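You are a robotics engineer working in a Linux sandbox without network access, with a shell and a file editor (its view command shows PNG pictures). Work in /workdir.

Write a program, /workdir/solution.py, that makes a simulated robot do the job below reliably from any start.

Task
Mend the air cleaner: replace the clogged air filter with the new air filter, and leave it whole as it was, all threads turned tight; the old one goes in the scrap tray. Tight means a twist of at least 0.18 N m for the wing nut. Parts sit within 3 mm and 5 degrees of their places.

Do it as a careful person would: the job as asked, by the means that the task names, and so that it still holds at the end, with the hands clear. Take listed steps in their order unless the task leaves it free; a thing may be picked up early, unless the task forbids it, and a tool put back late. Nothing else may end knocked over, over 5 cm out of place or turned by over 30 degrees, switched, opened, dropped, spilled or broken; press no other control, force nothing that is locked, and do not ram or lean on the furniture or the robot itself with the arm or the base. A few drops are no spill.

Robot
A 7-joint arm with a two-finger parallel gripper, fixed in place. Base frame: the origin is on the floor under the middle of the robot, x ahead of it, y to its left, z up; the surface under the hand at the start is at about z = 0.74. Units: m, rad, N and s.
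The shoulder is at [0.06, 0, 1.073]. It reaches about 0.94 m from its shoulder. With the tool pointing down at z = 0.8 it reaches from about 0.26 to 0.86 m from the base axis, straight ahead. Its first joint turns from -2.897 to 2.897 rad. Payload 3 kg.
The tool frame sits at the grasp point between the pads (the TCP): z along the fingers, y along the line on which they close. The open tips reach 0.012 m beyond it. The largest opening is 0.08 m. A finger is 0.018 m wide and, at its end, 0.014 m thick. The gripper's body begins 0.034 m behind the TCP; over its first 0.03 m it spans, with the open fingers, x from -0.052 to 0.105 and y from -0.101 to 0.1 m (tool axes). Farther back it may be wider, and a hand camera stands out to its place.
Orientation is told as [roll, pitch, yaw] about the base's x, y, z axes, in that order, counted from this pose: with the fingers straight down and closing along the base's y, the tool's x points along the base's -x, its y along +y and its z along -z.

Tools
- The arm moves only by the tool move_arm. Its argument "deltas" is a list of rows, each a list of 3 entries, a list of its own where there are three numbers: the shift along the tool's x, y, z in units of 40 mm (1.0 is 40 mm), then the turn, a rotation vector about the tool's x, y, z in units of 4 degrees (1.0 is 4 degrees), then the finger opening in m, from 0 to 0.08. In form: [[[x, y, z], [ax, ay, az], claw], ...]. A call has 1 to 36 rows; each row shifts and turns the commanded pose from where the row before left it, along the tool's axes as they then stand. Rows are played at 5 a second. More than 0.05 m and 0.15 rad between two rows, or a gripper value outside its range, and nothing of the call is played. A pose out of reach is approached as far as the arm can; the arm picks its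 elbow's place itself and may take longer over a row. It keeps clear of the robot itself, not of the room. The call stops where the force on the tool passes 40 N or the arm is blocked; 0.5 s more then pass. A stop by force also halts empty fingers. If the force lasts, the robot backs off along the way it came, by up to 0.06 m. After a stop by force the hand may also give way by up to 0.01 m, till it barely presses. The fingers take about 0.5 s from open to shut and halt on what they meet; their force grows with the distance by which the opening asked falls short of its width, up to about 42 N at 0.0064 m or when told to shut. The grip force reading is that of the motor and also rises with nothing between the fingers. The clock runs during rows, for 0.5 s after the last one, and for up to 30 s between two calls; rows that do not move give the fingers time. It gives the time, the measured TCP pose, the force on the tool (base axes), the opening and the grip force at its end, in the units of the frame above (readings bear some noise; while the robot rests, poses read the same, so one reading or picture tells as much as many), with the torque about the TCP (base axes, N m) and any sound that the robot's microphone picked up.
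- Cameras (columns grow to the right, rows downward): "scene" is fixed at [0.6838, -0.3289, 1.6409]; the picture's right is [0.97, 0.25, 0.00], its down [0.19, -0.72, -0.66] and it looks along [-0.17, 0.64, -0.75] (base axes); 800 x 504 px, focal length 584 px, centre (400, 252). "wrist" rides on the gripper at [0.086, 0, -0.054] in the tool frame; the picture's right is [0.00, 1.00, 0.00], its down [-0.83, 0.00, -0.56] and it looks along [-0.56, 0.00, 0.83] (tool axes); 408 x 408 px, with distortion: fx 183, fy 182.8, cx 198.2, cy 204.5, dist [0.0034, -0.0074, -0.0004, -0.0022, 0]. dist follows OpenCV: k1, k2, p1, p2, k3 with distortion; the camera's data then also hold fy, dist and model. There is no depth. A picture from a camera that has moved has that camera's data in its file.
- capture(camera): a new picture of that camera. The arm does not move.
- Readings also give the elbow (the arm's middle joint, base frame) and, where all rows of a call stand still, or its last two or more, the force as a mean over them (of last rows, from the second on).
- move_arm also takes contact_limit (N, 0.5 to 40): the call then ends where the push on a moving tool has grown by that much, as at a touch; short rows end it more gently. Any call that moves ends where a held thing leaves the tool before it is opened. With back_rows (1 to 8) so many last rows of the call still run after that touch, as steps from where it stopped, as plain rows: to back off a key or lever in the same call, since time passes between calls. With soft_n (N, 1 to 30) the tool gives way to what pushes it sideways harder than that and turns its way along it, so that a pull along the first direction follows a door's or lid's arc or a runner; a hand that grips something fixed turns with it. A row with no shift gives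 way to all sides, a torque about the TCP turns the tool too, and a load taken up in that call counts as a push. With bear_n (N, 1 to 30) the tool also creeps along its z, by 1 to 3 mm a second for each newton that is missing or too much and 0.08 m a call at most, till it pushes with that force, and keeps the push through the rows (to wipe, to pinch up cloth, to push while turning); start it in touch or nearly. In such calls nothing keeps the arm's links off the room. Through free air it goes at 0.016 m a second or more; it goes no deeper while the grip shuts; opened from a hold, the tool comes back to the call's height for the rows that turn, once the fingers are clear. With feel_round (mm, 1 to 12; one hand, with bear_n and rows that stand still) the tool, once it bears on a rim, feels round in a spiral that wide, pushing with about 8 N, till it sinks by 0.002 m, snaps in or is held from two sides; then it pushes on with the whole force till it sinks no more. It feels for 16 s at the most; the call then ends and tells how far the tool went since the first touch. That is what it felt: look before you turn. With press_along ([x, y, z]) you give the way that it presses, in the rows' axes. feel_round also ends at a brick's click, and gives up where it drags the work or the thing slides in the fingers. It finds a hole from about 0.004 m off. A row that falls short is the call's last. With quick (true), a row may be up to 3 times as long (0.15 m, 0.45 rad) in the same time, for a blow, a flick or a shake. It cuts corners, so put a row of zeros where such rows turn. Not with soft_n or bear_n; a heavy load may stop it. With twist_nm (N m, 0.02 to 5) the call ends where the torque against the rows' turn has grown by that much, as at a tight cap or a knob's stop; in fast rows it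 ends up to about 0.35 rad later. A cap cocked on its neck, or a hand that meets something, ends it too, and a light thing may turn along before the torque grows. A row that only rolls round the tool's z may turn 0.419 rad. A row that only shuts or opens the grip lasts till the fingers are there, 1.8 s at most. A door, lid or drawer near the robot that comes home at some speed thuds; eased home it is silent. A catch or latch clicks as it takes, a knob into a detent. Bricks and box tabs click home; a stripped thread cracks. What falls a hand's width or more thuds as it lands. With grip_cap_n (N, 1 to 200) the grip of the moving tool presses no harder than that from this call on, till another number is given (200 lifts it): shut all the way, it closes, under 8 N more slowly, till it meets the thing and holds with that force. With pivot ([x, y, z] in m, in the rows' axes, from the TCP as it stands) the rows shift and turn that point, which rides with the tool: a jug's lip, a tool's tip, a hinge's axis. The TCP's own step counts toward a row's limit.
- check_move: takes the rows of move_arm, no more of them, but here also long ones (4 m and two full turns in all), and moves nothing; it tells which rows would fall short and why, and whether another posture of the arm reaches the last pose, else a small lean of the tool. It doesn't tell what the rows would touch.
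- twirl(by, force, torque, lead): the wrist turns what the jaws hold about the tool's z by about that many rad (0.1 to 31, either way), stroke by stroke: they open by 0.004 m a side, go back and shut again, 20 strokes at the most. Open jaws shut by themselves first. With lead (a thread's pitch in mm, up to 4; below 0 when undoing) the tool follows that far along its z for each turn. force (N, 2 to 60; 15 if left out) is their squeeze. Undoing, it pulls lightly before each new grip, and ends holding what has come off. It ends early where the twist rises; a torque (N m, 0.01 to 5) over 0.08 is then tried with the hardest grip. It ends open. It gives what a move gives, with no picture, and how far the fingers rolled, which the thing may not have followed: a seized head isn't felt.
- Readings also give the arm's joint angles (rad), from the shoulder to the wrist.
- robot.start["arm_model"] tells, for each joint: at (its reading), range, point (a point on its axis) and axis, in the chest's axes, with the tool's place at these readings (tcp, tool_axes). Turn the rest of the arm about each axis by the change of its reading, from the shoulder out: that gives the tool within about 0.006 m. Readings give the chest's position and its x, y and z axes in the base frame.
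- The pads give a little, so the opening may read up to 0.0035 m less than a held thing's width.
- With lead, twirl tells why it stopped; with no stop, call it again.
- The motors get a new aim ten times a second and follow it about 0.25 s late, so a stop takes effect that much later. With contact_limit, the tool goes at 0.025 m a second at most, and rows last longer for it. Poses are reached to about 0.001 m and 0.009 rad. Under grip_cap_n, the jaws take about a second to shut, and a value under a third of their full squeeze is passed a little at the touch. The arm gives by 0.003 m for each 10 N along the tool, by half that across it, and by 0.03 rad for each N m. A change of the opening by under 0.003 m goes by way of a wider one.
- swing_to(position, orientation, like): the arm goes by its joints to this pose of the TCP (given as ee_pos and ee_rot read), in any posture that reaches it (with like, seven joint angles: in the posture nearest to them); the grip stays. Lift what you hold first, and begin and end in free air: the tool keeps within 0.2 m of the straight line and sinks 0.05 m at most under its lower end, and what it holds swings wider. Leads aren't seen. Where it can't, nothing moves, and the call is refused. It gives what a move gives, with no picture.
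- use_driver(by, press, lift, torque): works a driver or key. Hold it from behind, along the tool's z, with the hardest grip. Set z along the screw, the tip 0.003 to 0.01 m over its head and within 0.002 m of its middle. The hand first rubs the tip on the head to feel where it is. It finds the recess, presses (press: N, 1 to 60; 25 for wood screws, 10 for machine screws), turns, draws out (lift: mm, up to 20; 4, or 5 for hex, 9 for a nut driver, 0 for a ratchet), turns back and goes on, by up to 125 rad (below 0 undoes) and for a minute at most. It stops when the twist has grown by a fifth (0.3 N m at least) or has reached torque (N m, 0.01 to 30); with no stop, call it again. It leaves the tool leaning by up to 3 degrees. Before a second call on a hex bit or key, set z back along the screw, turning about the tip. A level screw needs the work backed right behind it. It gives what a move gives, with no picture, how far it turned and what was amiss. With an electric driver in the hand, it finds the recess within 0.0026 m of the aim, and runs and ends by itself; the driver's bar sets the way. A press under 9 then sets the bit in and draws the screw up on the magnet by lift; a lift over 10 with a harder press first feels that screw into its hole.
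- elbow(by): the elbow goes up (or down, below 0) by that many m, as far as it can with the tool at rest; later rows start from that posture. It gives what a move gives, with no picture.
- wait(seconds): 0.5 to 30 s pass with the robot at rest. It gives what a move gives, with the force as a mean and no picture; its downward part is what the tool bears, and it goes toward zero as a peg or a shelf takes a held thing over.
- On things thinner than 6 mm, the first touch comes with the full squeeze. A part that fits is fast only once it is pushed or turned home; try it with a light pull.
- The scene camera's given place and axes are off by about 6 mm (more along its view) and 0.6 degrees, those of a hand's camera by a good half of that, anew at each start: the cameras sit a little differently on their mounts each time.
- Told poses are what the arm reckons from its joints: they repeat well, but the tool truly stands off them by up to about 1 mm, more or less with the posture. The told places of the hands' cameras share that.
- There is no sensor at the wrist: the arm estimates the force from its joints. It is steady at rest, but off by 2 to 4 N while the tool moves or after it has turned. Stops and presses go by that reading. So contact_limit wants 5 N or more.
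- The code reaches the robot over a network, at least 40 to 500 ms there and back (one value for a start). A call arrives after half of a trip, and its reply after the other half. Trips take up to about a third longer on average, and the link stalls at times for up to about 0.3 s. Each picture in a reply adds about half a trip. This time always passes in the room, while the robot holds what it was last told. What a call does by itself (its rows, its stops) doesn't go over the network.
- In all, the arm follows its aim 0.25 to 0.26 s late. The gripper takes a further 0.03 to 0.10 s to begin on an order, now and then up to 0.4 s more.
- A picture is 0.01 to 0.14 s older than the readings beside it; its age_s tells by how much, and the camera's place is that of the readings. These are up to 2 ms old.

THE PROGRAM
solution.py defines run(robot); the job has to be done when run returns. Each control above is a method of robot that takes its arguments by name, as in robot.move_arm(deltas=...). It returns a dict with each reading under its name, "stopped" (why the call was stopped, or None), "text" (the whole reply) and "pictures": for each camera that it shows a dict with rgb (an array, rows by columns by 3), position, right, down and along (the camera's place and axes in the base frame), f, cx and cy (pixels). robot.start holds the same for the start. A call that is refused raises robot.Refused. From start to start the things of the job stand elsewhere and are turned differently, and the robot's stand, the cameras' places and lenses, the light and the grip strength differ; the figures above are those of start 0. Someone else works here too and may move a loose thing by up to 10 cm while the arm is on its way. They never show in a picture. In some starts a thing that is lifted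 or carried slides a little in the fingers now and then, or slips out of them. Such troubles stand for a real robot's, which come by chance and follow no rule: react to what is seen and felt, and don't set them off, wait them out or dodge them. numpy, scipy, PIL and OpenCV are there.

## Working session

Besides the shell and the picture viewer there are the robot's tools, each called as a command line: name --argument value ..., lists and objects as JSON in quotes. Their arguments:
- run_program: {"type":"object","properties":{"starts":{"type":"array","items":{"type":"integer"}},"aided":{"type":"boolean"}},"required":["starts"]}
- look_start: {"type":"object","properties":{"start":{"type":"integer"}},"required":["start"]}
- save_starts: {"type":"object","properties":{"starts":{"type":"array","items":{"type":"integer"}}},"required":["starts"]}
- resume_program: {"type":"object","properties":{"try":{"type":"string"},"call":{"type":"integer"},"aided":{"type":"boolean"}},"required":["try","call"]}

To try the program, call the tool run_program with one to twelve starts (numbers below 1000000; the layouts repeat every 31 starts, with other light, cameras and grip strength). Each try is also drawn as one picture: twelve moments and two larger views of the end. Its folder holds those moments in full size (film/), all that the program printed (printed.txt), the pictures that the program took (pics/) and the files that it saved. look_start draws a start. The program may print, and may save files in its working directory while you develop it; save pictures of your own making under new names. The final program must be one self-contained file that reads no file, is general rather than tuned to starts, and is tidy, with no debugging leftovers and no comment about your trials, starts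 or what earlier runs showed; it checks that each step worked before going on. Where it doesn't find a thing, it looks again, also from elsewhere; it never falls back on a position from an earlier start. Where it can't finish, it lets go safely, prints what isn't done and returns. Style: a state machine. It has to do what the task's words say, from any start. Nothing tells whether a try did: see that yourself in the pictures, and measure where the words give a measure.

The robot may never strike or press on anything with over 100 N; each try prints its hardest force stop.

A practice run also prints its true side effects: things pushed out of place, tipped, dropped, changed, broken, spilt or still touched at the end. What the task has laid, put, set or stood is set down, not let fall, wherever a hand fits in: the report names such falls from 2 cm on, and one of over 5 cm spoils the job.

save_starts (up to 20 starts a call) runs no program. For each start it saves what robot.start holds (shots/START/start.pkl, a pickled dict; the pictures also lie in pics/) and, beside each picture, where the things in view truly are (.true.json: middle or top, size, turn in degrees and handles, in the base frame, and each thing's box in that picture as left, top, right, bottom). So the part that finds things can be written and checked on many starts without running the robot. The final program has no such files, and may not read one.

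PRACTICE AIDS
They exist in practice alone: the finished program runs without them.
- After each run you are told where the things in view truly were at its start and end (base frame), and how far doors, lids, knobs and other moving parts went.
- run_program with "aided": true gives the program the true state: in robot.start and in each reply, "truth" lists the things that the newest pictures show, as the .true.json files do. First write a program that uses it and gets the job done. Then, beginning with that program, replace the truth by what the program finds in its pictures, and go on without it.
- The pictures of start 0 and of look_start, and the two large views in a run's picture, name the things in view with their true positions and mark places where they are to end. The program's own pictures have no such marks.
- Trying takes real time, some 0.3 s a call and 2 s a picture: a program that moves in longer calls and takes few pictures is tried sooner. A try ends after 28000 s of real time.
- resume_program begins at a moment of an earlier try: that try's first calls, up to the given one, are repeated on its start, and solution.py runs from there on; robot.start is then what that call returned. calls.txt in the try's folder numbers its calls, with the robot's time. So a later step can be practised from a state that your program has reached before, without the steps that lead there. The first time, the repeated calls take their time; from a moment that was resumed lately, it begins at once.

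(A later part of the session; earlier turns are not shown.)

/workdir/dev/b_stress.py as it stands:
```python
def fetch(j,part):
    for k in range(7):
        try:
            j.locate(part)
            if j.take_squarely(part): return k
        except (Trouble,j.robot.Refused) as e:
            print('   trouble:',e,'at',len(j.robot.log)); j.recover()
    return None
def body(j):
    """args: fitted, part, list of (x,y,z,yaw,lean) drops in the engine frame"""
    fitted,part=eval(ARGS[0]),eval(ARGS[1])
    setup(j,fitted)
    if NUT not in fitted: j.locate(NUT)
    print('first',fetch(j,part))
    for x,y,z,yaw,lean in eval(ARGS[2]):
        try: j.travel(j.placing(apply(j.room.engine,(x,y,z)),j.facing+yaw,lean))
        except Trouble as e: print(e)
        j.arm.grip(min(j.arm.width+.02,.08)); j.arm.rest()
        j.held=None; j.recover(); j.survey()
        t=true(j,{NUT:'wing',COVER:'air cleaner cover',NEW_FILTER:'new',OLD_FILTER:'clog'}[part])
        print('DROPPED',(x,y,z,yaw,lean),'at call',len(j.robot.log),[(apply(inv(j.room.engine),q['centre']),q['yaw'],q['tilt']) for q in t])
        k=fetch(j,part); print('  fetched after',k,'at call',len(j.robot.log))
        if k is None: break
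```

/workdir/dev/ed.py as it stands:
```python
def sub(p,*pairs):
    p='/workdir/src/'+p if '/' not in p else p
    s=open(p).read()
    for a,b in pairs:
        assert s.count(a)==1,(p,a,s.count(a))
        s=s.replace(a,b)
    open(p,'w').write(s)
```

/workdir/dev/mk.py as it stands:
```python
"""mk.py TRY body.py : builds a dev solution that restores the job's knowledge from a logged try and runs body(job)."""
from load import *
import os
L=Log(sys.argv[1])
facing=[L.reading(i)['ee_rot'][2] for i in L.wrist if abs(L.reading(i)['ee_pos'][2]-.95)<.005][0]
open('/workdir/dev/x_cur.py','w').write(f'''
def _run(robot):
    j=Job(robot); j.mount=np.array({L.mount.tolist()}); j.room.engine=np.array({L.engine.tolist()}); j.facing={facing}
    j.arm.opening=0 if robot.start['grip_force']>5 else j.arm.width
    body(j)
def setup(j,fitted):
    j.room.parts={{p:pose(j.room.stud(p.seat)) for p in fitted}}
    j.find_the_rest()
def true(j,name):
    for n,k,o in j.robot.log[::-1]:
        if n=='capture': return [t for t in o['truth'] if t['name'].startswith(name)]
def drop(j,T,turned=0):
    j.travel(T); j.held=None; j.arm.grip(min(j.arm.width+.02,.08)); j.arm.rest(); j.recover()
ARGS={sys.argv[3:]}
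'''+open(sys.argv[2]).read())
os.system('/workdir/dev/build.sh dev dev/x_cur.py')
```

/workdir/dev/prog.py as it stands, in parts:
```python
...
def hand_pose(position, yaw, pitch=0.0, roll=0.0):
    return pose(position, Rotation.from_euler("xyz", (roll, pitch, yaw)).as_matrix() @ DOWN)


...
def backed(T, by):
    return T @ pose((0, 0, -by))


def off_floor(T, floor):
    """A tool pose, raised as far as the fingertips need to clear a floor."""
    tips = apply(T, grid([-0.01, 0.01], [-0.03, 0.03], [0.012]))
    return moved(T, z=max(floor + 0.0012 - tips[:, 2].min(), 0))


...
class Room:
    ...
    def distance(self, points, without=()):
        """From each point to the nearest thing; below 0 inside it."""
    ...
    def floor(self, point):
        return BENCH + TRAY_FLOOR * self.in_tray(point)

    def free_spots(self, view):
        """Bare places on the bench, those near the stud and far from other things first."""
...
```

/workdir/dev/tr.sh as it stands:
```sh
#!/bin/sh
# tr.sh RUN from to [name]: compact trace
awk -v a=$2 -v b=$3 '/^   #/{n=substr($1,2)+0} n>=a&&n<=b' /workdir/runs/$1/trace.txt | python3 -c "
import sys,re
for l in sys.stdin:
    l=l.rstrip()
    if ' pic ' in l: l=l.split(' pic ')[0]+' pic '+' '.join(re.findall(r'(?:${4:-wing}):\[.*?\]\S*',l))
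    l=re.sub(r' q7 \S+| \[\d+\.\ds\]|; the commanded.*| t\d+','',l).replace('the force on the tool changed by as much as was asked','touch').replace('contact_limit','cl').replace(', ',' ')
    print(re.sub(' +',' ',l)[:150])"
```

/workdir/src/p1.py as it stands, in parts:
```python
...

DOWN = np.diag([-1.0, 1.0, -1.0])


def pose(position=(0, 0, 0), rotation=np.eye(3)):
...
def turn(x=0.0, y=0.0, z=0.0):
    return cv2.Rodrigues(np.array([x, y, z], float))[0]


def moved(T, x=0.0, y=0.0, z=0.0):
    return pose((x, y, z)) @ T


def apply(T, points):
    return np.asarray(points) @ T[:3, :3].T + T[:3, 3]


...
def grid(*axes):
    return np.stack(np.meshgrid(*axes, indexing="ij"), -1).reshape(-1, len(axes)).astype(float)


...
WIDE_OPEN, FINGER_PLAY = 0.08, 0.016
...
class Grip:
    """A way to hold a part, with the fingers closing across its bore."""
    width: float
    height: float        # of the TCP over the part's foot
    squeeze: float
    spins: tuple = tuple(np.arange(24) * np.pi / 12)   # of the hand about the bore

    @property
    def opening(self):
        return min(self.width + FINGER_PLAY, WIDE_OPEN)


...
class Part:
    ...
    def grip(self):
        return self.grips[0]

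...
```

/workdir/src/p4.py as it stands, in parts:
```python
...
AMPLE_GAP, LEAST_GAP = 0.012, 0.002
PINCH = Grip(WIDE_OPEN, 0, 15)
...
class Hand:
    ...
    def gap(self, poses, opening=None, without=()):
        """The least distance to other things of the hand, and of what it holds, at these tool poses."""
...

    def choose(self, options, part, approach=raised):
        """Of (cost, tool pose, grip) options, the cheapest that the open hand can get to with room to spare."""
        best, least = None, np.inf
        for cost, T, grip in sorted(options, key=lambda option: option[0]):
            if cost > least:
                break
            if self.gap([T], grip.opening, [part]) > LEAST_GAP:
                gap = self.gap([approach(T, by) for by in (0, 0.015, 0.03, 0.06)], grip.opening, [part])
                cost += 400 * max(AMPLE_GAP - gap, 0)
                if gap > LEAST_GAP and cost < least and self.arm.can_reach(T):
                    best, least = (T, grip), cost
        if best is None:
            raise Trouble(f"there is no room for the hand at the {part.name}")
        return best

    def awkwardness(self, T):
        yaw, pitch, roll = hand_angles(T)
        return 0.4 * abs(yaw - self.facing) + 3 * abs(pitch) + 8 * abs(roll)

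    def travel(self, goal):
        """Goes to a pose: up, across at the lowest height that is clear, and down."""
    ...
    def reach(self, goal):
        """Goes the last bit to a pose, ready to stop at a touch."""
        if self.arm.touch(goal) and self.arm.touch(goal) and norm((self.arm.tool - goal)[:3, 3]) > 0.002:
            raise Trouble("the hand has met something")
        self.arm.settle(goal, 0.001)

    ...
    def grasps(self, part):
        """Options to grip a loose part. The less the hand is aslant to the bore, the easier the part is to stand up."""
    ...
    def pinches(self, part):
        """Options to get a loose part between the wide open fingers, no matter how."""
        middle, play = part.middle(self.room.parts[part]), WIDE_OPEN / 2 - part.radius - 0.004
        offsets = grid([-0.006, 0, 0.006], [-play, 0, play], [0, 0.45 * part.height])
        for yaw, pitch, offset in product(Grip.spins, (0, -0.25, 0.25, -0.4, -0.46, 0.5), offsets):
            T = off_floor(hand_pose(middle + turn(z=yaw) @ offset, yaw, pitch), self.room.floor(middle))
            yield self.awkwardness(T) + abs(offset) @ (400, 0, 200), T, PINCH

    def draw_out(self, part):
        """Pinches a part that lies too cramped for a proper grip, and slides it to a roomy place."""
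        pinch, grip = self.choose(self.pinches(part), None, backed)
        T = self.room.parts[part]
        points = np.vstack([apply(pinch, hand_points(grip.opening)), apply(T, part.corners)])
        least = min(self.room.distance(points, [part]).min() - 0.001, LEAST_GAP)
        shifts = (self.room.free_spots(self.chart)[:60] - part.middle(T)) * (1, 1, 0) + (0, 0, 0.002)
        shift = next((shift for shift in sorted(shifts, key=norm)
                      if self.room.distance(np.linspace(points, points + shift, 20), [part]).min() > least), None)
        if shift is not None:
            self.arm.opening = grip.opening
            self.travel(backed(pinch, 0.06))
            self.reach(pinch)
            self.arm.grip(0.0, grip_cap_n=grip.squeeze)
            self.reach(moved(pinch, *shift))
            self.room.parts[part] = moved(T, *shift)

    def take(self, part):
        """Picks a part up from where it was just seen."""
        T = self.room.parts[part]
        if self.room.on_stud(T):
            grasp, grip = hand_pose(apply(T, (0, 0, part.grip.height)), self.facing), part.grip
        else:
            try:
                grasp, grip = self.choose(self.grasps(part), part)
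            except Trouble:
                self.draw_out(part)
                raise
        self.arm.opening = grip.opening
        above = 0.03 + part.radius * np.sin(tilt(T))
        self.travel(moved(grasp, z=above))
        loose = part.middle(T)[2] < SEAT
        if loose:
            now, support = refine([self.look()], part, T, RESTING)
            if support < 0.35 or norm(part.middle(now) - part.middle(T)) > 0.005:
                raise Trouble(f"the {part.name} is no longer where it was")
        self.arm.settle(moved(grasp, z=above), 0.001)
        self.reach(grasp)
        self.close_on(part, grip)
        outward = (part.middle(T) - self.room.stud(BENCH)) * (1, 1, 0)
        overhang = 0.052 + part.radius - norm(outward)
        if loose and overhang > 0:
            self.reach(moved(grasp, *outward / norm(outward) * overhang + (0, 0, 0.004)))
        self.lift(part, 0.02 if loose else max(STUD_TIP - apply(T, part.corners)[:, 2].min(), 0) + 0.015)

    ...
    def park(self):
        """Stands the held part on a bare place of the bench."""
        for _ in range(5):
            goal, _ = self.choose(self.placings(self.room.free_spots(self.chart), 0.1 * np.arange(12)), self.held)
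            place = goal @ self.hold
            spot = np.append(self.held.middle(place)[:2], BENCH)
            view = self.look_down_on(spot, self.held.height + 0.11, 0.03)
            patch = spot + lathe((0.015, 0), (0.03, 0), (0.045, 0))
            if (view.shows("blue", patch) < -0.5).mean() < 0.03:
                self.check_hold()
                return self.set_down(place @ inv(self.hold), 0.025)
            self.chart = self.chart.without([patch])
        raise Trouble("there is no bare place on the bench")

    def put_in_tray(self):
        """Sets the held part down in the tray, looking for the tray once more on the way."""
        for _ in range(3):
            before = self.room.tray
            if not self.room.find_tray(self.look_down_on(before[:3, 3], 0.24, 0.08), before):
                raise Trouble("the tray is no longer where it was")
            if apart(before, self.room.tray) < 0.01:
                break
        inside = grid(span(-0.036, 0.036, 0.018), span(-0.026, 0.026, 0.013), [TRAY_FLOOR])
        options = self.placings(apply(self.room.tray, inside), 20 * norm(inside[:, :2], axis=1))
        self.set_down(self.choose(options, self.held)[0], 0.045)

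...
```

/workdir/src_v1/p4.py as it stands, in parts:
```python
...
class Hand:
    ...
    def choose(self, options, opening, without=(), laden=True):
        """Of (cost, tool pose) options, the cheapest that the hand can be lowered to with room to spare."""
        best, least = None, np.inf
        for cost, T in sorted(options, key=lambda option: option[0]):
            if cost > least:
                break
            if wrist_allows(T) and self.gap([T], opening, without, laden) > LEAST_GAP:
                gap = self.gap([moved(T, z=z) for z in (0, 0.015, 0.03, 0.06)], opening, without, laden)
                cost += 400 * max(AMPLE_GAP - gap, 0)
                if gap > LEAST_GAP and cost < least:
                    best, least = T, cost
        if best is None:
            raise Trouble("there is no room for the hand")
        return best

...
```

```bash
cd /workdir && dev/tr.sh 027_start29 10 116 | cut -c1-150 | grep -v "sightings\|examine"
```

```text
 #10 r3 [0.6171 0.3247 0.9408] [-0.002 0.0 0.785] F [-0.6 0.0 -0.3] Mz -0.14 w 0.016
 #11 pic wing:[0.574 0.28 0.75]y87.0t0
 #12 r10 [0.5753 0.2818 0.92] [0.005 0.0 -0.215] F [-2.9 -1.8 0.2] Mz -0.12 w 0.016
 #13 pic wing:[0.574 0.28 0.75]y87.0t0
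 #14 r17 [0.5748 0.2823 0.9009] [-0.002 0.005 1.785] F [1.4 0.9 0.5] Mz -0.1 w 0.016
 #15 pic wing:[0.574 0.28 0.75]y87.0t0
 recognise (<[0.5755 0.2806 0.7441] yaw 86.8 tilt 5.4> 0.9212)
 find_tumbled(wing nut (view view view) [0.5748 0.2823 0.7505]) -> <[0.5744 0.2811 0.74 ] yaw 88.1 tilt 0.0> 
 choose(<generator object Hand.pinches at 0x7f77a51ca840> None <function backed at 0x7f77a51f8f40>) -> (<[0.5829 0.2664 0.7553] yaw -150.0 tilt 165.7>
 #16 r15 [0.5694 0.2588 0.8132] [0.004 -0.245 0.527] F [-0.1 -0.2 0.3] Mz -0.09 w 0.08
 #17 r15 {'cl': 5.5} [0.5822 0.2657 0.7554] [0.002 -0.249 0.522] F [0.3 1.6 2.6] Mz -0.09 w 0.08
 #18 r1 {'grip_cap_n': 15} [0.5821 0.2658 0.7554] [0.002 -0.249 0.522] F [0.1 1.9 1.6] Mz -0.09 w 0.0127
 #19 r28 {'cl': 5.5} [0.4801 0.3036 0.7578] [-0.004 -0.253 0.52] F [0.3 -2.1 -3.2] Mz 0.05 w 0.0127
 #20 r1 [0.4789 0.3043 0.7577] [0.003 -0.25 0.525] F [-0.6 -0.3 -3.3] Mz -0.02 w 0.0127
 trouble: there is no room for the hand at the wing nut at 21
 #21 r1 [0.4788 0.3041 0.7575] [0.005 -0.249 0.524] F [-0.2 -0.9 -2.9] Mz -0.01 w 0.0287
 #22 r12 [0.4794 0.3047 0.9804] [0.007 -0.249 0.524] F [0.7 0.2 -2.3] Mz -0.18 w 0.0287
 #23 r8 [0.5125 0.3614 0.8826] [-0.004 0.003 0.784] F [-0.1 -2.1 -0.7] Mz 0.09 w 0.0287
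 #24 pic wing:[0.47 0.299 0.75]y34.0t0
 choose(<generator object Hand.grasps at 0x7f77a5210ca0> wing nut) -> (<[0.47 0.2992 0.755 ] yaw -150.6 tilt 180.0> Grip(width=0.0125 height=0.015 squ
 #25 r7 [0.4696 0.2985 0.7847] [-0.002 0.0 0.517] F [0.0 -2.3 -0.7] Mz -0.04 w 0.0287
 #26 pic wing:[0.47 0.299 0.75]y34.0t0
 follow <[0.47 0.2992 0.74 ] yaw 29.4 tilt 0.0> (<[0.4686 0.2985 0.74 ] yaw 31.6 tilt 0.0> 0.9751)
 #27 r8 {'cl': 5.5} [0.4701 0.2987 0.7548] [-0.004 0.0 0.517] F [-0.6 -0.9 -0.2] Mz 0.1 w 0.0287
 #28 r1 {'grip_cap_n': 60} [0.4698 0.2996 0.7548] [-0.003 0.0 0.508] F [-1.2 -1.1 -0.6] Mz 0.08 w 0.0124
 #29 r2 [0.4695 0.2992 0.7749] [-0.003 0.0 0.508] F [-2.1 -0.7 -1.8] Mz -0.02 w 0.0124
 lift(wing nut 0.0200) -> None <[0. 0. 0.0148] yaw 180.0 tilt 180.0>
first 1
 #30 r9 [0.5661 0.3013 0.915] [0.0 -0.003 0.988] F [-2.9 0.1 -1.8] Mz 0.02 w 0.0124
 #31 r1 [0.566 0.3014 0.915] [0.0 -0.003 0.988] F [-3.0 0.1 -1.7] Mz 0.04 w 0.0324 heard: thud
 #32 r0 {'seconds': 0.5} [0.566 0.3014 0.915] [0.0 -0.003 0.988] F [-3.0 -0.1 -1.6] Mz 0.03 w 0.0324
 #33 r1 [0.566 0.3013 0.915] [0.0 -0.003 0.988] F [-3.0 0.1 -1.3] Mz 0.05 w 0.0484
 #34 r4 [0.5654 0.3003 0.9804] [0.002 -0.002 0.988] F [-1.3 0.0 -2.3] Mz 0.04 w 0.0484
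 #35 r7 [0.5629 0.2979 1.1004] [-0.004 0.002 0.784] F [-1.3 0.2 -1.6] Mz 0.04 w 0.0484
 #36 pic wing:[0.566 0.301 0.75]y58.0t0
 search(TRAY_PATTERN) -> (<[0.8167 0.184 0.74 ] yaw 135.5 tilt 0.0> 0.8220) 
DROPPED (0.0 -0.065 0.16 0.2 0) at call 37 [(array([ 0.0005 -0.0647 0.01 ]) 58.0 0)]
 #37 r3 [0.5619 0.2975 1.1006] [0.005 -0.003 0.785] F [-1.3 0.8 -1.5] Mz 0.0 w 0.0484
 #38 pic wing:[0.566 0.301 0.75]y58.0t0
 #39 r9 [0.6109 0.3488 0.9401] [0.003 0.0 0.786] F [-0.5 0.6 -1.5] Mz 0.11 w 0.0484
 #40 pic wing:[0.566 0.301 0.75]y58.0t0
 recognise (None 0.0000)
 find_fitted(wing nut) -> None 
 choose(<generator object Hand.pinches at 0x7f77a51c9300> None <function backed at 0x7f77a51f8f40>) -> (<[0.5647 0.2843 0.7599] yaw 180.0 tilt 157.1> 
 #41 r14 [0.5408 0.2845 0.8156] [0.0 -0.4 0.002] F [-1.5 0.6 -1.1] Mz 0.15 w 0.08
 #42 r16 {'cl': 5.5} [0.5647 0.284 0.7591] [0.0 -0.4 0.002] F [0.5 -0.9 1.4] Mz -0.07 w 0.08
 #43 r1 {'grip_cap_n': 15} [0.5646 0.2843 0.7593] [0.0 -0.4 0.002] F [1.0 -1.6 0.8] Mz -0.07 w 0.0127
 #44 r25 {'cl': 5.5} [0.4991 0.3592 0.7607] [0.002 -0.4 0.0] F [0.4 2.4 -0.7] Mz -0.09 w 0.0126
 #45 r1 [0.498 0.3587 0.7617] [0.002 -0.4 0.0] F [-0.1 3.1 -0.5] Mz -0.13 w 0.0126
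 trouble: there is no room for the hand at the wing nut at 46
 #46 r1 [0.4981 0.3586 0.7616] [0.002 -0.4 0.0] F [-0.2 3.1 -0.4] Mz -0.12 w 0.0286
 #47 r11 [0.4981 0.3589 0.9817] [0.002 -0.4 0.002] F [0.1 0.9 -2.6] Mz -0.2 w 0.0286
 #48 r13 [0.541 0.4171 0.9023] [-0.001 0.003 0.785] F [0.7 0.7 -0.8] Mz 0.02 w 0.0286
 #49 pic wing:[0.49 0.358 0.75]y9.0t0
 #50 r12 [0.4983 0.3746 0.8029] [-0.002 0.0 -0.215] F [-1.7 0.8 -0.5] Mz -0.11 w 0.0286
 #51 pic wing:[0.49 0.358 0.75]y9.0t0
 #52 r19 [0.4982 0.3747 0.8828] [-0.004 0.004 1.792] F [3.2 2.5 -2.2] Mz 0.09 w 0.0286
 #53 pic wing:[0.49 0.358 0.75]y9.0t0
 recognise (<[0.4904 0.3578 0.7411] yaw 9.2 tilt 1.2> 0.9508)
 find_tumbled(wing nut (view view view) [0.498 0.3751 0.7525]) -> <[0.4911 0.3582 0.74 ] yaw 9.7 tilt 0.0> 
 choose(<generator object Hand.grasps at 0x7f77a5210ca0> wing nut) -> (<[0.4911 0.3582 0.7553] yaw -170.3 tilt 165.7> Grip(width=0.0125 height=0.015 s
 #54 r18 [0.4914 0.3582 0.7858] [0.003 -0.25 0.166] F [-0.5 2.0 -1.0] Mz -0.14 w 0.0286
 #55 pic wing:[0.49 0.358 0.75]y9.0t0
 follow <[0.4911 0.3582 0.74 ] yaw 9.7 tilt 0.0> (<[0.4901 0.3569 0.74 ] yaw 12.2 tilt 0.0> 0.8618)
 #56 r8 {'cl': 5.5} [0.4909 0.3582 0.7549] [-0.005 -0.248 0.169] F [0.0 -1.3 0.0] Mz 0.17 w 0.0286
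 #57 r1 {'grip_cap_n': 60} [0.4906 0.3583 0.7547] [-0.007 -0.248 0.169] F [-0.2 -0.9 -0.8] Mz 0.22 w 0.0124
 #58 r2 [0.4906 0.3584 0.7741] [-0.007 -0.248 0.169] F [0.4 1.3 -1.7] Mz 0.01 w 0.0124
 lift(wing nut 0.0200) -> None <[0.0031 0. 0.0144] yaw 180.0 tilt 165.8>
 choose(<generator object Hand.placings at 0x7f77b5a40760> wing nut) -> (<[0.5407 0.2194 0.7553] yaw -135.0 tilt 165.8> Grip(width=0.0125 height=0.015
 #59 r11 [0.562 0.2404 0.8706] [0.003 -0.003 0.784] F [0.1 0.4 -0.8] Mz -0.02 w 0.0124
 #60 pic wing:[0.561 0.24 0.867]y45.0t14
 check_hold() -> True <[0.0031 0. 0.0144] yaw 180.0 tilt 165.8>
 #61 r6 [0.541 0.2195 0.78] [0.002 -0.249 0.785] F [1.5 0.8 -0.1] Mz 0.05 w 0.0124
 #62 r11 {'cl': 5.5} [0.5414 0.219 0.7546] [0.003 -0.248 0.786] F [-1.9 0.4 0.6] Mz -0.01 w 0.0124 stopped in row 11: touch
 lower(<[0.5407 0.2194 0.7553] yaw -135.0 tilt 165.8>) -> -0.0007 
 #63 r1 [0.5411 0.2193 0.7546] [0.001 -0.248 0.786] F [-0.7 0.1 -0.6] Mz 0.06 w 0.0284
 #64 r3 [0.5408 0.2195 0.7941] [0.003 -0.248 0.786] F [-0.5 0.8 -1.7] Mz 0.04 w 0.0284
 #65 r5 [0.5838 0.2622 0.8605] [-0.002 0.0 0.789] F [-0.6 -1.3 -1.3] Mz 0.07 w 0.0284
 #66 pic wing:[0.541 0.219 0.75]y45.0t0
 #67 r10 [0.5417 0.2197 0.8803] [0.005 0.0 -0.213] F [-3.1 -2.3 0.3] Mz -0.22 w 0.0284
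 #68 pic wing:[0.541 0.219 0.75]y45.0t0
 #69 r19 [0.5418 0.219 0.8006] [0.0 -0.002 1.787] F [0.4 0.5 -2.3] Mz 0.1 w 0.0284
 #70 pic wing:[0.541 0.219 0.75]y45.0t0
 recognise (<[0.5396 0.2189 0.7412] yaw -134.2 tilt 4.8> 0.9543)
 find_tumbled(wing nut (view view view) [0.5417 0.2193 0.7504]) -> <[0.5403 0.2182 0.74 ] yaw 45.5 tilt 0.0> 
 choose(<generator object Hand.grasps at 0x7f77a5210ca0> wing nut) -> (<[0.5403 0.2182 0.755 ] yaw -134.5 tilt 180.0> Grip(width=0.0125 height=0.015 s
 #71 r10 [0.5396 0.2185 0.7844] [-0.002 0.003 0.794] F [-1.3 -1.2 0.8] Mz 0.05 w 0.0284
 #72 pic wing:[0.541 0.219 0.75]y45.0t0
 follow <[0.5403 0.2182 0.74 ] yaw 45.5 tilt 0.0> (<[0.5415 0.2172 0.74 ] yaw 49.2 tilt 0.0> 0.7766)
 #73 r8 {'cl': 5.5} [0.5401 0.2178 0.7549] [-0.002 0.003 0.794] F [0.0 -0.3 0.5] Mz -0.03 w 0.0284
 #74 r1 {'grip_cap_n': 60} [0.5401 0.2178 0.7549] [-0.002 0.003 0.794] F [0.3 -0.2 0.3] Mz -0.04 w 0.0124
 #75 r2 [0.5399 0.2176 0.7751] [-0.002 0.003 0.794] F [0.9 0.2 -2.4] Mz -0.11 w 0.0124
 lift(wing nut 0.0200) -> None <[-0.0005 0. 0.0149] yaw 180.0 tilt 179.8>
 fetched after 2 at call 76
 #76 r14 [0.5473 0.3681 0.9152] [0.0 0.003 1.986] F [1.3 1.5 -2.2] Mz 0.0 w 0.0124
 #77 r1 [0.5472 0.3679 0.915] [0.001 0.003 1.984] F [1.4 1.3 -1.9] Mz -0.05 w 0.0324 heard: thud
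 #78 r0 {'seconds': 0.5} [0.5472 0.3679 0.915] [0.001 0.003 1.984] F [1.3 1.2 -1.8] Mz -0.04 w 0.0324
 #79 r1 [0.5471 0.3679 0.915] [0.001 0.003 1.984] F [1.3 1.3 -1.8] Mz -0.03 w 0.0484
 #80 r4 [0.5471 0.3682 0.9811] [0.0 0.003 1.986] F [2.4 1.6 -2.7] Mz 0.03 w 0.0484
 #81 r14 [0.5624 0.2972 1.1] [0.0 -0.005 0.784] F [1.0 0.8 -1.1] Mz -0.09 w 0.0484
 #82 pic wing:[0.546 0.369 0.75]y113.0t0
 search(TRAY_PATTERN) -> (<[0.8158 0.184 0.74 ] yaw 135.0 tilt 0.0> 0.8225) 
DROPPED (-0.06 -0.03 0.16 1.2 0) at call 83 [(array([-0.0616 -0.0305 0.01 ]) 113.0 0)]
 #83 r3 [0.5623 0.2974 1.1] [0.0 -0.005 0.785] F [0.7 0.5 -1.4] Mz -0.08 w 0.0484
 #84 pic wing:[0.546 0.369 0.75]y113.0t0
 #85 r10 [0.5895 0.4141 0.9408] [-0.002 0.002 0.787] F [-0.7 1.2 0.6] Mz -0.08 w 0.0484
 #86 pic wing:[0.546 0.369 0.75]y113.0t0
 #87 r11 [0.5478 0.3715 0.8808] [0.0 0.0 -0.211] F [-1.4 0.0 0.6] Mz -0.07 w 0.0484
 #88 pic wing:[0.546 0.369 0.75]y113.0t0
 #89 r18 [0.5483 0.3718 0.9406] [0.002 0.003 1.784] F [1.8 0.8 -0.7] Mz 0.02 w 0.0484
 #90 pic wing:[0.546 0.369 0.75]y113.0t0
 recognise (<[0.5482 0.3715 0.7423] yaw 113.6 tilt 10.0> 0.9702)
 find_tumbled(wing nut (view view view) [0.5484 0.372 0.7505]) -> <[0.5482 0.3715 0.7423] yaw 113.6 tilt 10.0> 
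 choose(<generator object Hand.pinches at 0x7f77a51c9300> None <function backed at 0x7f77a51f8f40>) -> (<[0.5424 0.3867 0.7561] yaw -165.0 tilt 157.1>
 #91 r19 [0.519 0.3809 0.8118] [0.004 -0.4 0.26] F [1.0 1.9 -0.5] Mz -0.08 w 0.08
 #92 r16 {'cl': 5.5} [0.5418 0.3861 0.7553] [0.002 -0.398 0.262] F [-0.7 -1.8 2.8] Mz -0.03 w 0.08
 #93 r1 {'grip_cap_n': 15} [0.5422 0.3862 0.7552] [0.0 -0.398 0.263] F [-0.6 -0.6 0.5] Mz -0.17 w 0.0374
 #94 r25 {'cl': 5.5} [0.5077 0.2918 0.7576] [0.0 -0.398 0.263] F [0.6 0.4 -0.7] Mz 0.12 w 0.0374
 trouble: there is no room for the hand at the wing nut at 95
 #95 r1 [0.5079 0.2916 0.7577] [0.0 -0.398 0.263] F [1.0 0.2 -0.7] Mz 0.14 w 0.0534
 #96 r12 [0.5067 0.2929 0.9808] [-0.002 -0.398 0.265] F [0.6 0.0 0.4] Mz 0.03 w 0.0534
 #97 r11 [0.5553 0.3182 0.9034] [0.003 0.0 0.784] F [0.6 -0.8 0.6] Mz 0.19 w 0.0534
 #98 pic wing:[0.506 0.292 0.75]y118.0t0
 choose(<generator object Hand.pinches at 0x7f77a51c9300> None <function backed at 0x7f77a51f8f40>) -> (<[0.506 0.2919 0.7553] yaw -135.0 tilt 165.7> 
 #99 r7 [0.4957 0.2811 0.8136] [-0.002 -0.251 0.786] F [1.1 0.4 -1.0] Mz 0.18 w 0.08
 #100 r16 {'cl': 5.5} [0.5064 0.2916 0.7548] [0.0 -0.25 0.786] F [0.2 -0.8 -0.3] Mz -0.03 w 0.08
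 #101 r1 {'grip_cap_n': 15} [0.5064 0.2916 0.7546] [-0.002 -0.251 0.786] F [0.3 -0.9 -0.1] Mz -0.06 w 0.0368
 #102 r25 {'cl': 5.5} [0.5835 0.2347 0.7582] [-0.002 -0.251 0.786] F [-1.7 0.6 1.3] Mz 0.02 w 0.0368
 trouble: there is no room for the hand at the wing nut at 103
 #103 r1 [0.5835 0.2348 0.7582] [-0.002 -0.251 0.786] F [-1.6 0.6 1.0] Mz 0.0 w 0.0528
 #104 r12 [0.5829 0.2348 0.9808] [-0.002 -0.251 0.786] F [-1.2 -0.4 -0.8] Mz -0.06 w 0.0528
 #105 r5 [0.6262 0.2764 0.9226] [0.002 0.001 0.784] F [-0.8 -0.2 0.6] Mz 0.05 w 0.0528
 #106 pic wing:[0.583 0.235 0.75]y117.0t0
 #107 r10 [0.5833 0.2339 0.9033] [0.0 0.0 -0.215] F [-2.6 -2.9 2.5] Mz -0.1 w 0.0528
 #108 pic wing:[0.583 0.235 0.75]y117.0t0
 #109 r19 [0.583 0.2336 0.8027] [0.002 0.005 1.784] F [-0.5 1.5 0.9] Mz 0.05 w 0.0528
 #110 pic wing:[0.583 0.235 0.75]y117.0t0
 recognise (<[0.5819 0.2346 0.7404] yaw -63.8 tilt 2.8> 0.8827)
 find_tumbled(wing nut (view view view) [0.5834 0.2341 0.7525]) -> <[0.5819 0.2346 0.7404] yaw -63.8 tilt 2.8> 
 choose(<generator object Hand.grasps at 0x7f77a5210ca0> wing nut) -> (<[0.5827 0.2347 0.7555] yaw -63.8 tilt 175.7> Grip(width=0.0125 height=0.015 sq
 #111 r5 [0.5828 0.2344 0.7859] [-0.079 -0.021 2.03] F [0.7 -0.2 2.3] Mz 0.05 w 0.0287
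 #112 pic wing:[0.583 0.235 0.75]y117.0t0
 follow <[0.5819 0.2346 0.7404] yaw -63.8 tilt 2.8> (<[0.5823 0.2338 0.7404] yaw -64.6 tilt 2.8> 0.9567)
 #113 r8 {'cl': 5.5} [0.5826 0.2347 0.7558] [-0.077 -0.021 2.028] F [-0.4 1.3 -1.1] Mz 0.15 w 0.0287
 #114 r1 {'grip_cap_n': 60} [0.5826 0.2347 0.7559] [-0.075 -0.012 2.028] F [-1.5 1.5 -1.3] Mz 0.05 w 0.0124
 #115 r2 [0.5821 0.2346 0.7759] [-0.068 -0.014 2.028] F [0.7 2.3 -2.1] Mz 0.04 w 0.0124
 lift(wing nut 0.0200) -> None <[-0. 0. 0.0155] yaw 180.0 tilt 179.7>
 fetched after 2 at call 116
 #116 r19 [0.6335 0.2838 0.915] [0.003 0.005 0.19] F [-2.8 -0.6 -1.9] Mz -0.13 w 0.0121
```

```bash
cd /workdir/dev && cat > e32.py <<'E'
from ed import sub
sub('p4.py',
('def choose(self, options, part, approach=raised):','def choose(self, options, without=(), approach=raised):'),
('if self.gap([T], grip.opening, [part]) > LEAST_GAP','if self.gap([T], grip.opening, without) > LEAST_GAP'),
('(0, 0.015, 0.03, 0.06)], grip.opening, [part])','(0, 0.015, 0.03, 0.06)], grip.opening, without)'),
('f"there is no room for the hand at the {part.name}"','"there is no room for the hand"'),
('self.choose(self.pinches(part), None, backed)','self.choose(self.pinches(part), approach=backed)'),
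('self.choose(self.grasps(part), part)','self.choose(self.grasps(part), [part])'),
('0.1 * np.arange(12)), self.held)','0.1 * np.arange(12)))'),
('self.choose(options, self.held)[0]','self.choose(options)[0]'),
('''        """Options to get a loose part between the wide open fingers, no matter how."""
        middle, play = part.middle(self.room.parts[part]), WIDE_OPEN / 2 - part.radius - 0.004
        offsets = grid([-0.006, 0, 0.006], [-play, 0, play], [0, 0.45 * part.height])
        for yaw, pitch, offset in product(Grip.spins, (0, -0.25, 0.25, -0.4, -0.46, 0.5), offsets):
            T = off_floor(hand_pose(middle + turn(z=yaw) @ offset, yaw, pitch), self.room.floor(middle))
            yield self.awkwardness(T) + abs(offset) @ (400, 0, 200), T, PINCH
''','''        """Options to get a piece of a loose part between the wide open fingers, no matter how."""
        T, play = self.room.parts[part], WIDE_OPEN / 2 - part.radius - 0.004
        offsets = grid([-0.006, 0], [-play, 0, play], [0, 0.4 * part.height])
        for piece, yaw, pitch, offset in product(part.pieces, ALL_ROUND, (0, -0.25, 0.3, -0.4, -0.46, 0.6), offsets):
            point = apply(T, piece.mean(0))
            pinch = off_floor(hand_pose(point + turn(z=yaw) @ offset, yaw, pitch), self.room.floor(point))
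            off_middle = norm(point - part.middle(T)) + abs(offset[0]) + offset[2]
            yield self.awkwardness(pinch) + 300 * off_middle, pinch, PINCH
'''),
('''        shifts = (self.room.free_spots(self.chart)[:60] - part.middle(T)) * (1, 1, 0) + (0, 0, 0.002)
        shift = next((shift for shift in sorted(shifts, key=norm)
                      if self.room.distance(np.linspace(points, points + shift, 20), [part]).min() > least), None)
        if shift is not None:
            self.arm.opening = grip.opening
            self.travel(backed(pinch, 0.06))
            self.reach(pinch)
            self.arm.grip(0.0, grip_cap_n=grip.squeeze)
            self.reach(moved(pinch, *shift))
            self.room.parts[part] = moved(T, *shift)
''','''        for shift in (self.room.free_spots(self.chart) - part.middle(T)) * (1, 1, 0) + (0, 0, 0.002):
            if self.room.distance(np.linspace(points, points + shift, 30), [part]).min() > least:
                self.arm.opening = grip.opening
                self.travel(backed(pinch, 0.06))
                self.reach(pinch)
                self.arm.grip(0.0, grip_cap_n=grip.squeeze)
                self.reach(moved(pinch, *shift))
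                self.room.parts[part] = moved(T, *shift)
                return
'''))
sub('p1.py',('''    spins: tuple = tuple(np.arange(24) * np.pi / 12)   # of the hand about the bore''','''    spins: tuple = ALL_ROUND   # of the hand about the bore'''),
('''DOWN = np.diag([-1.0, 1.0, -1.0])
''','''DOWN = np.diag([-1.0, 1.0, -1.0])
ALL_ROUND = tuple(np.arange(24) * np.pi / 12)
'''))
E
python e32.py; python mk.py 025_start29 b_stress.py '[NEW_FILTER,COVER]' NUT '[(0.0,-0.045,0.18,1.2,0),(0.01,-0.03,0.18,1.5,0),(-0.005,-0.012,0.18,1.5,0),(0.0,-0.058,0.16,1.57,0)]'
```

```text
1469 solution.py
```

resume_program --try "027_start29" --call 371 --aided true

```text
start 29: the program ran to its end; ended at 1131 s after 230 calls; force stops 2, the hardest at 40 N; side effects: af nut is still touched; picture: runs/028_start29/film.png
truly, at the start (base frame, m): new air filter middle [0.48, 0.531, 0.766], turned 31.0 degrees; air cleaner cover middle [0.612, 0.347, 0.853], turned -45.0 degrees; wing nut middle [0.612, 0.347, 0.902], turned -45.0 degrees; scrap top [0.813, 0.181, 0.744], turned -45.0 degrees
truly, at the end (base frame, m): air cleaner cover middle [0.611, 0.348, 0.854], turned -54.0 degrees; wing nut middle [0.564, 0.185, 0.77], turned 93.0 degrees; clogged air filter middle [0.816, 0.178, 0.77], turned -39.0 degrees; scrap tray middle [0.813, 0.181, 0.756], turned -45.0 degrees
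   trouble: there is no room for the hand at 17
first 1
DROPPED (0.0, -0.045, 0.18, 1.2, 0) at call 34 [(array([ 0.0592, -0.2248,  0.006 ]), -31.0, 90)]
  fetched after 1 at call 59
DROPPED (0.01, -0.03, 0.18, 1.5, 0) at call 66 [(array([ 0.0446, -0.1844,  0.01  ]), -127.0, 180)]
   trouble: the wing nut has met something on its way down at 85
  fetched after 1 at call 115
DROPPED (-0.005, -0.012, 0.18, 1.5, 0) at call 122 [(array([-0.0042, -0.0117,  0.163 ]), 131.0, 0)]
   trouble: there is no room for the hand at 143
   trouble: the arm stopped: stopped in row 13: the force on the tool passed its limit at 40 N (the readings are from after the stop); the commanded pose is now the measured one at 174
  fetched after 2 at call 203
DROPPED (0.0, -0.058, 0.16, 1.57, 0) at call 210 [(array([ 0.0005, -0.0591,  0.01  ]), 134.0, 0)]
   trouble: there is no room for the hand at 222
  fetched after 1 at call 231
```

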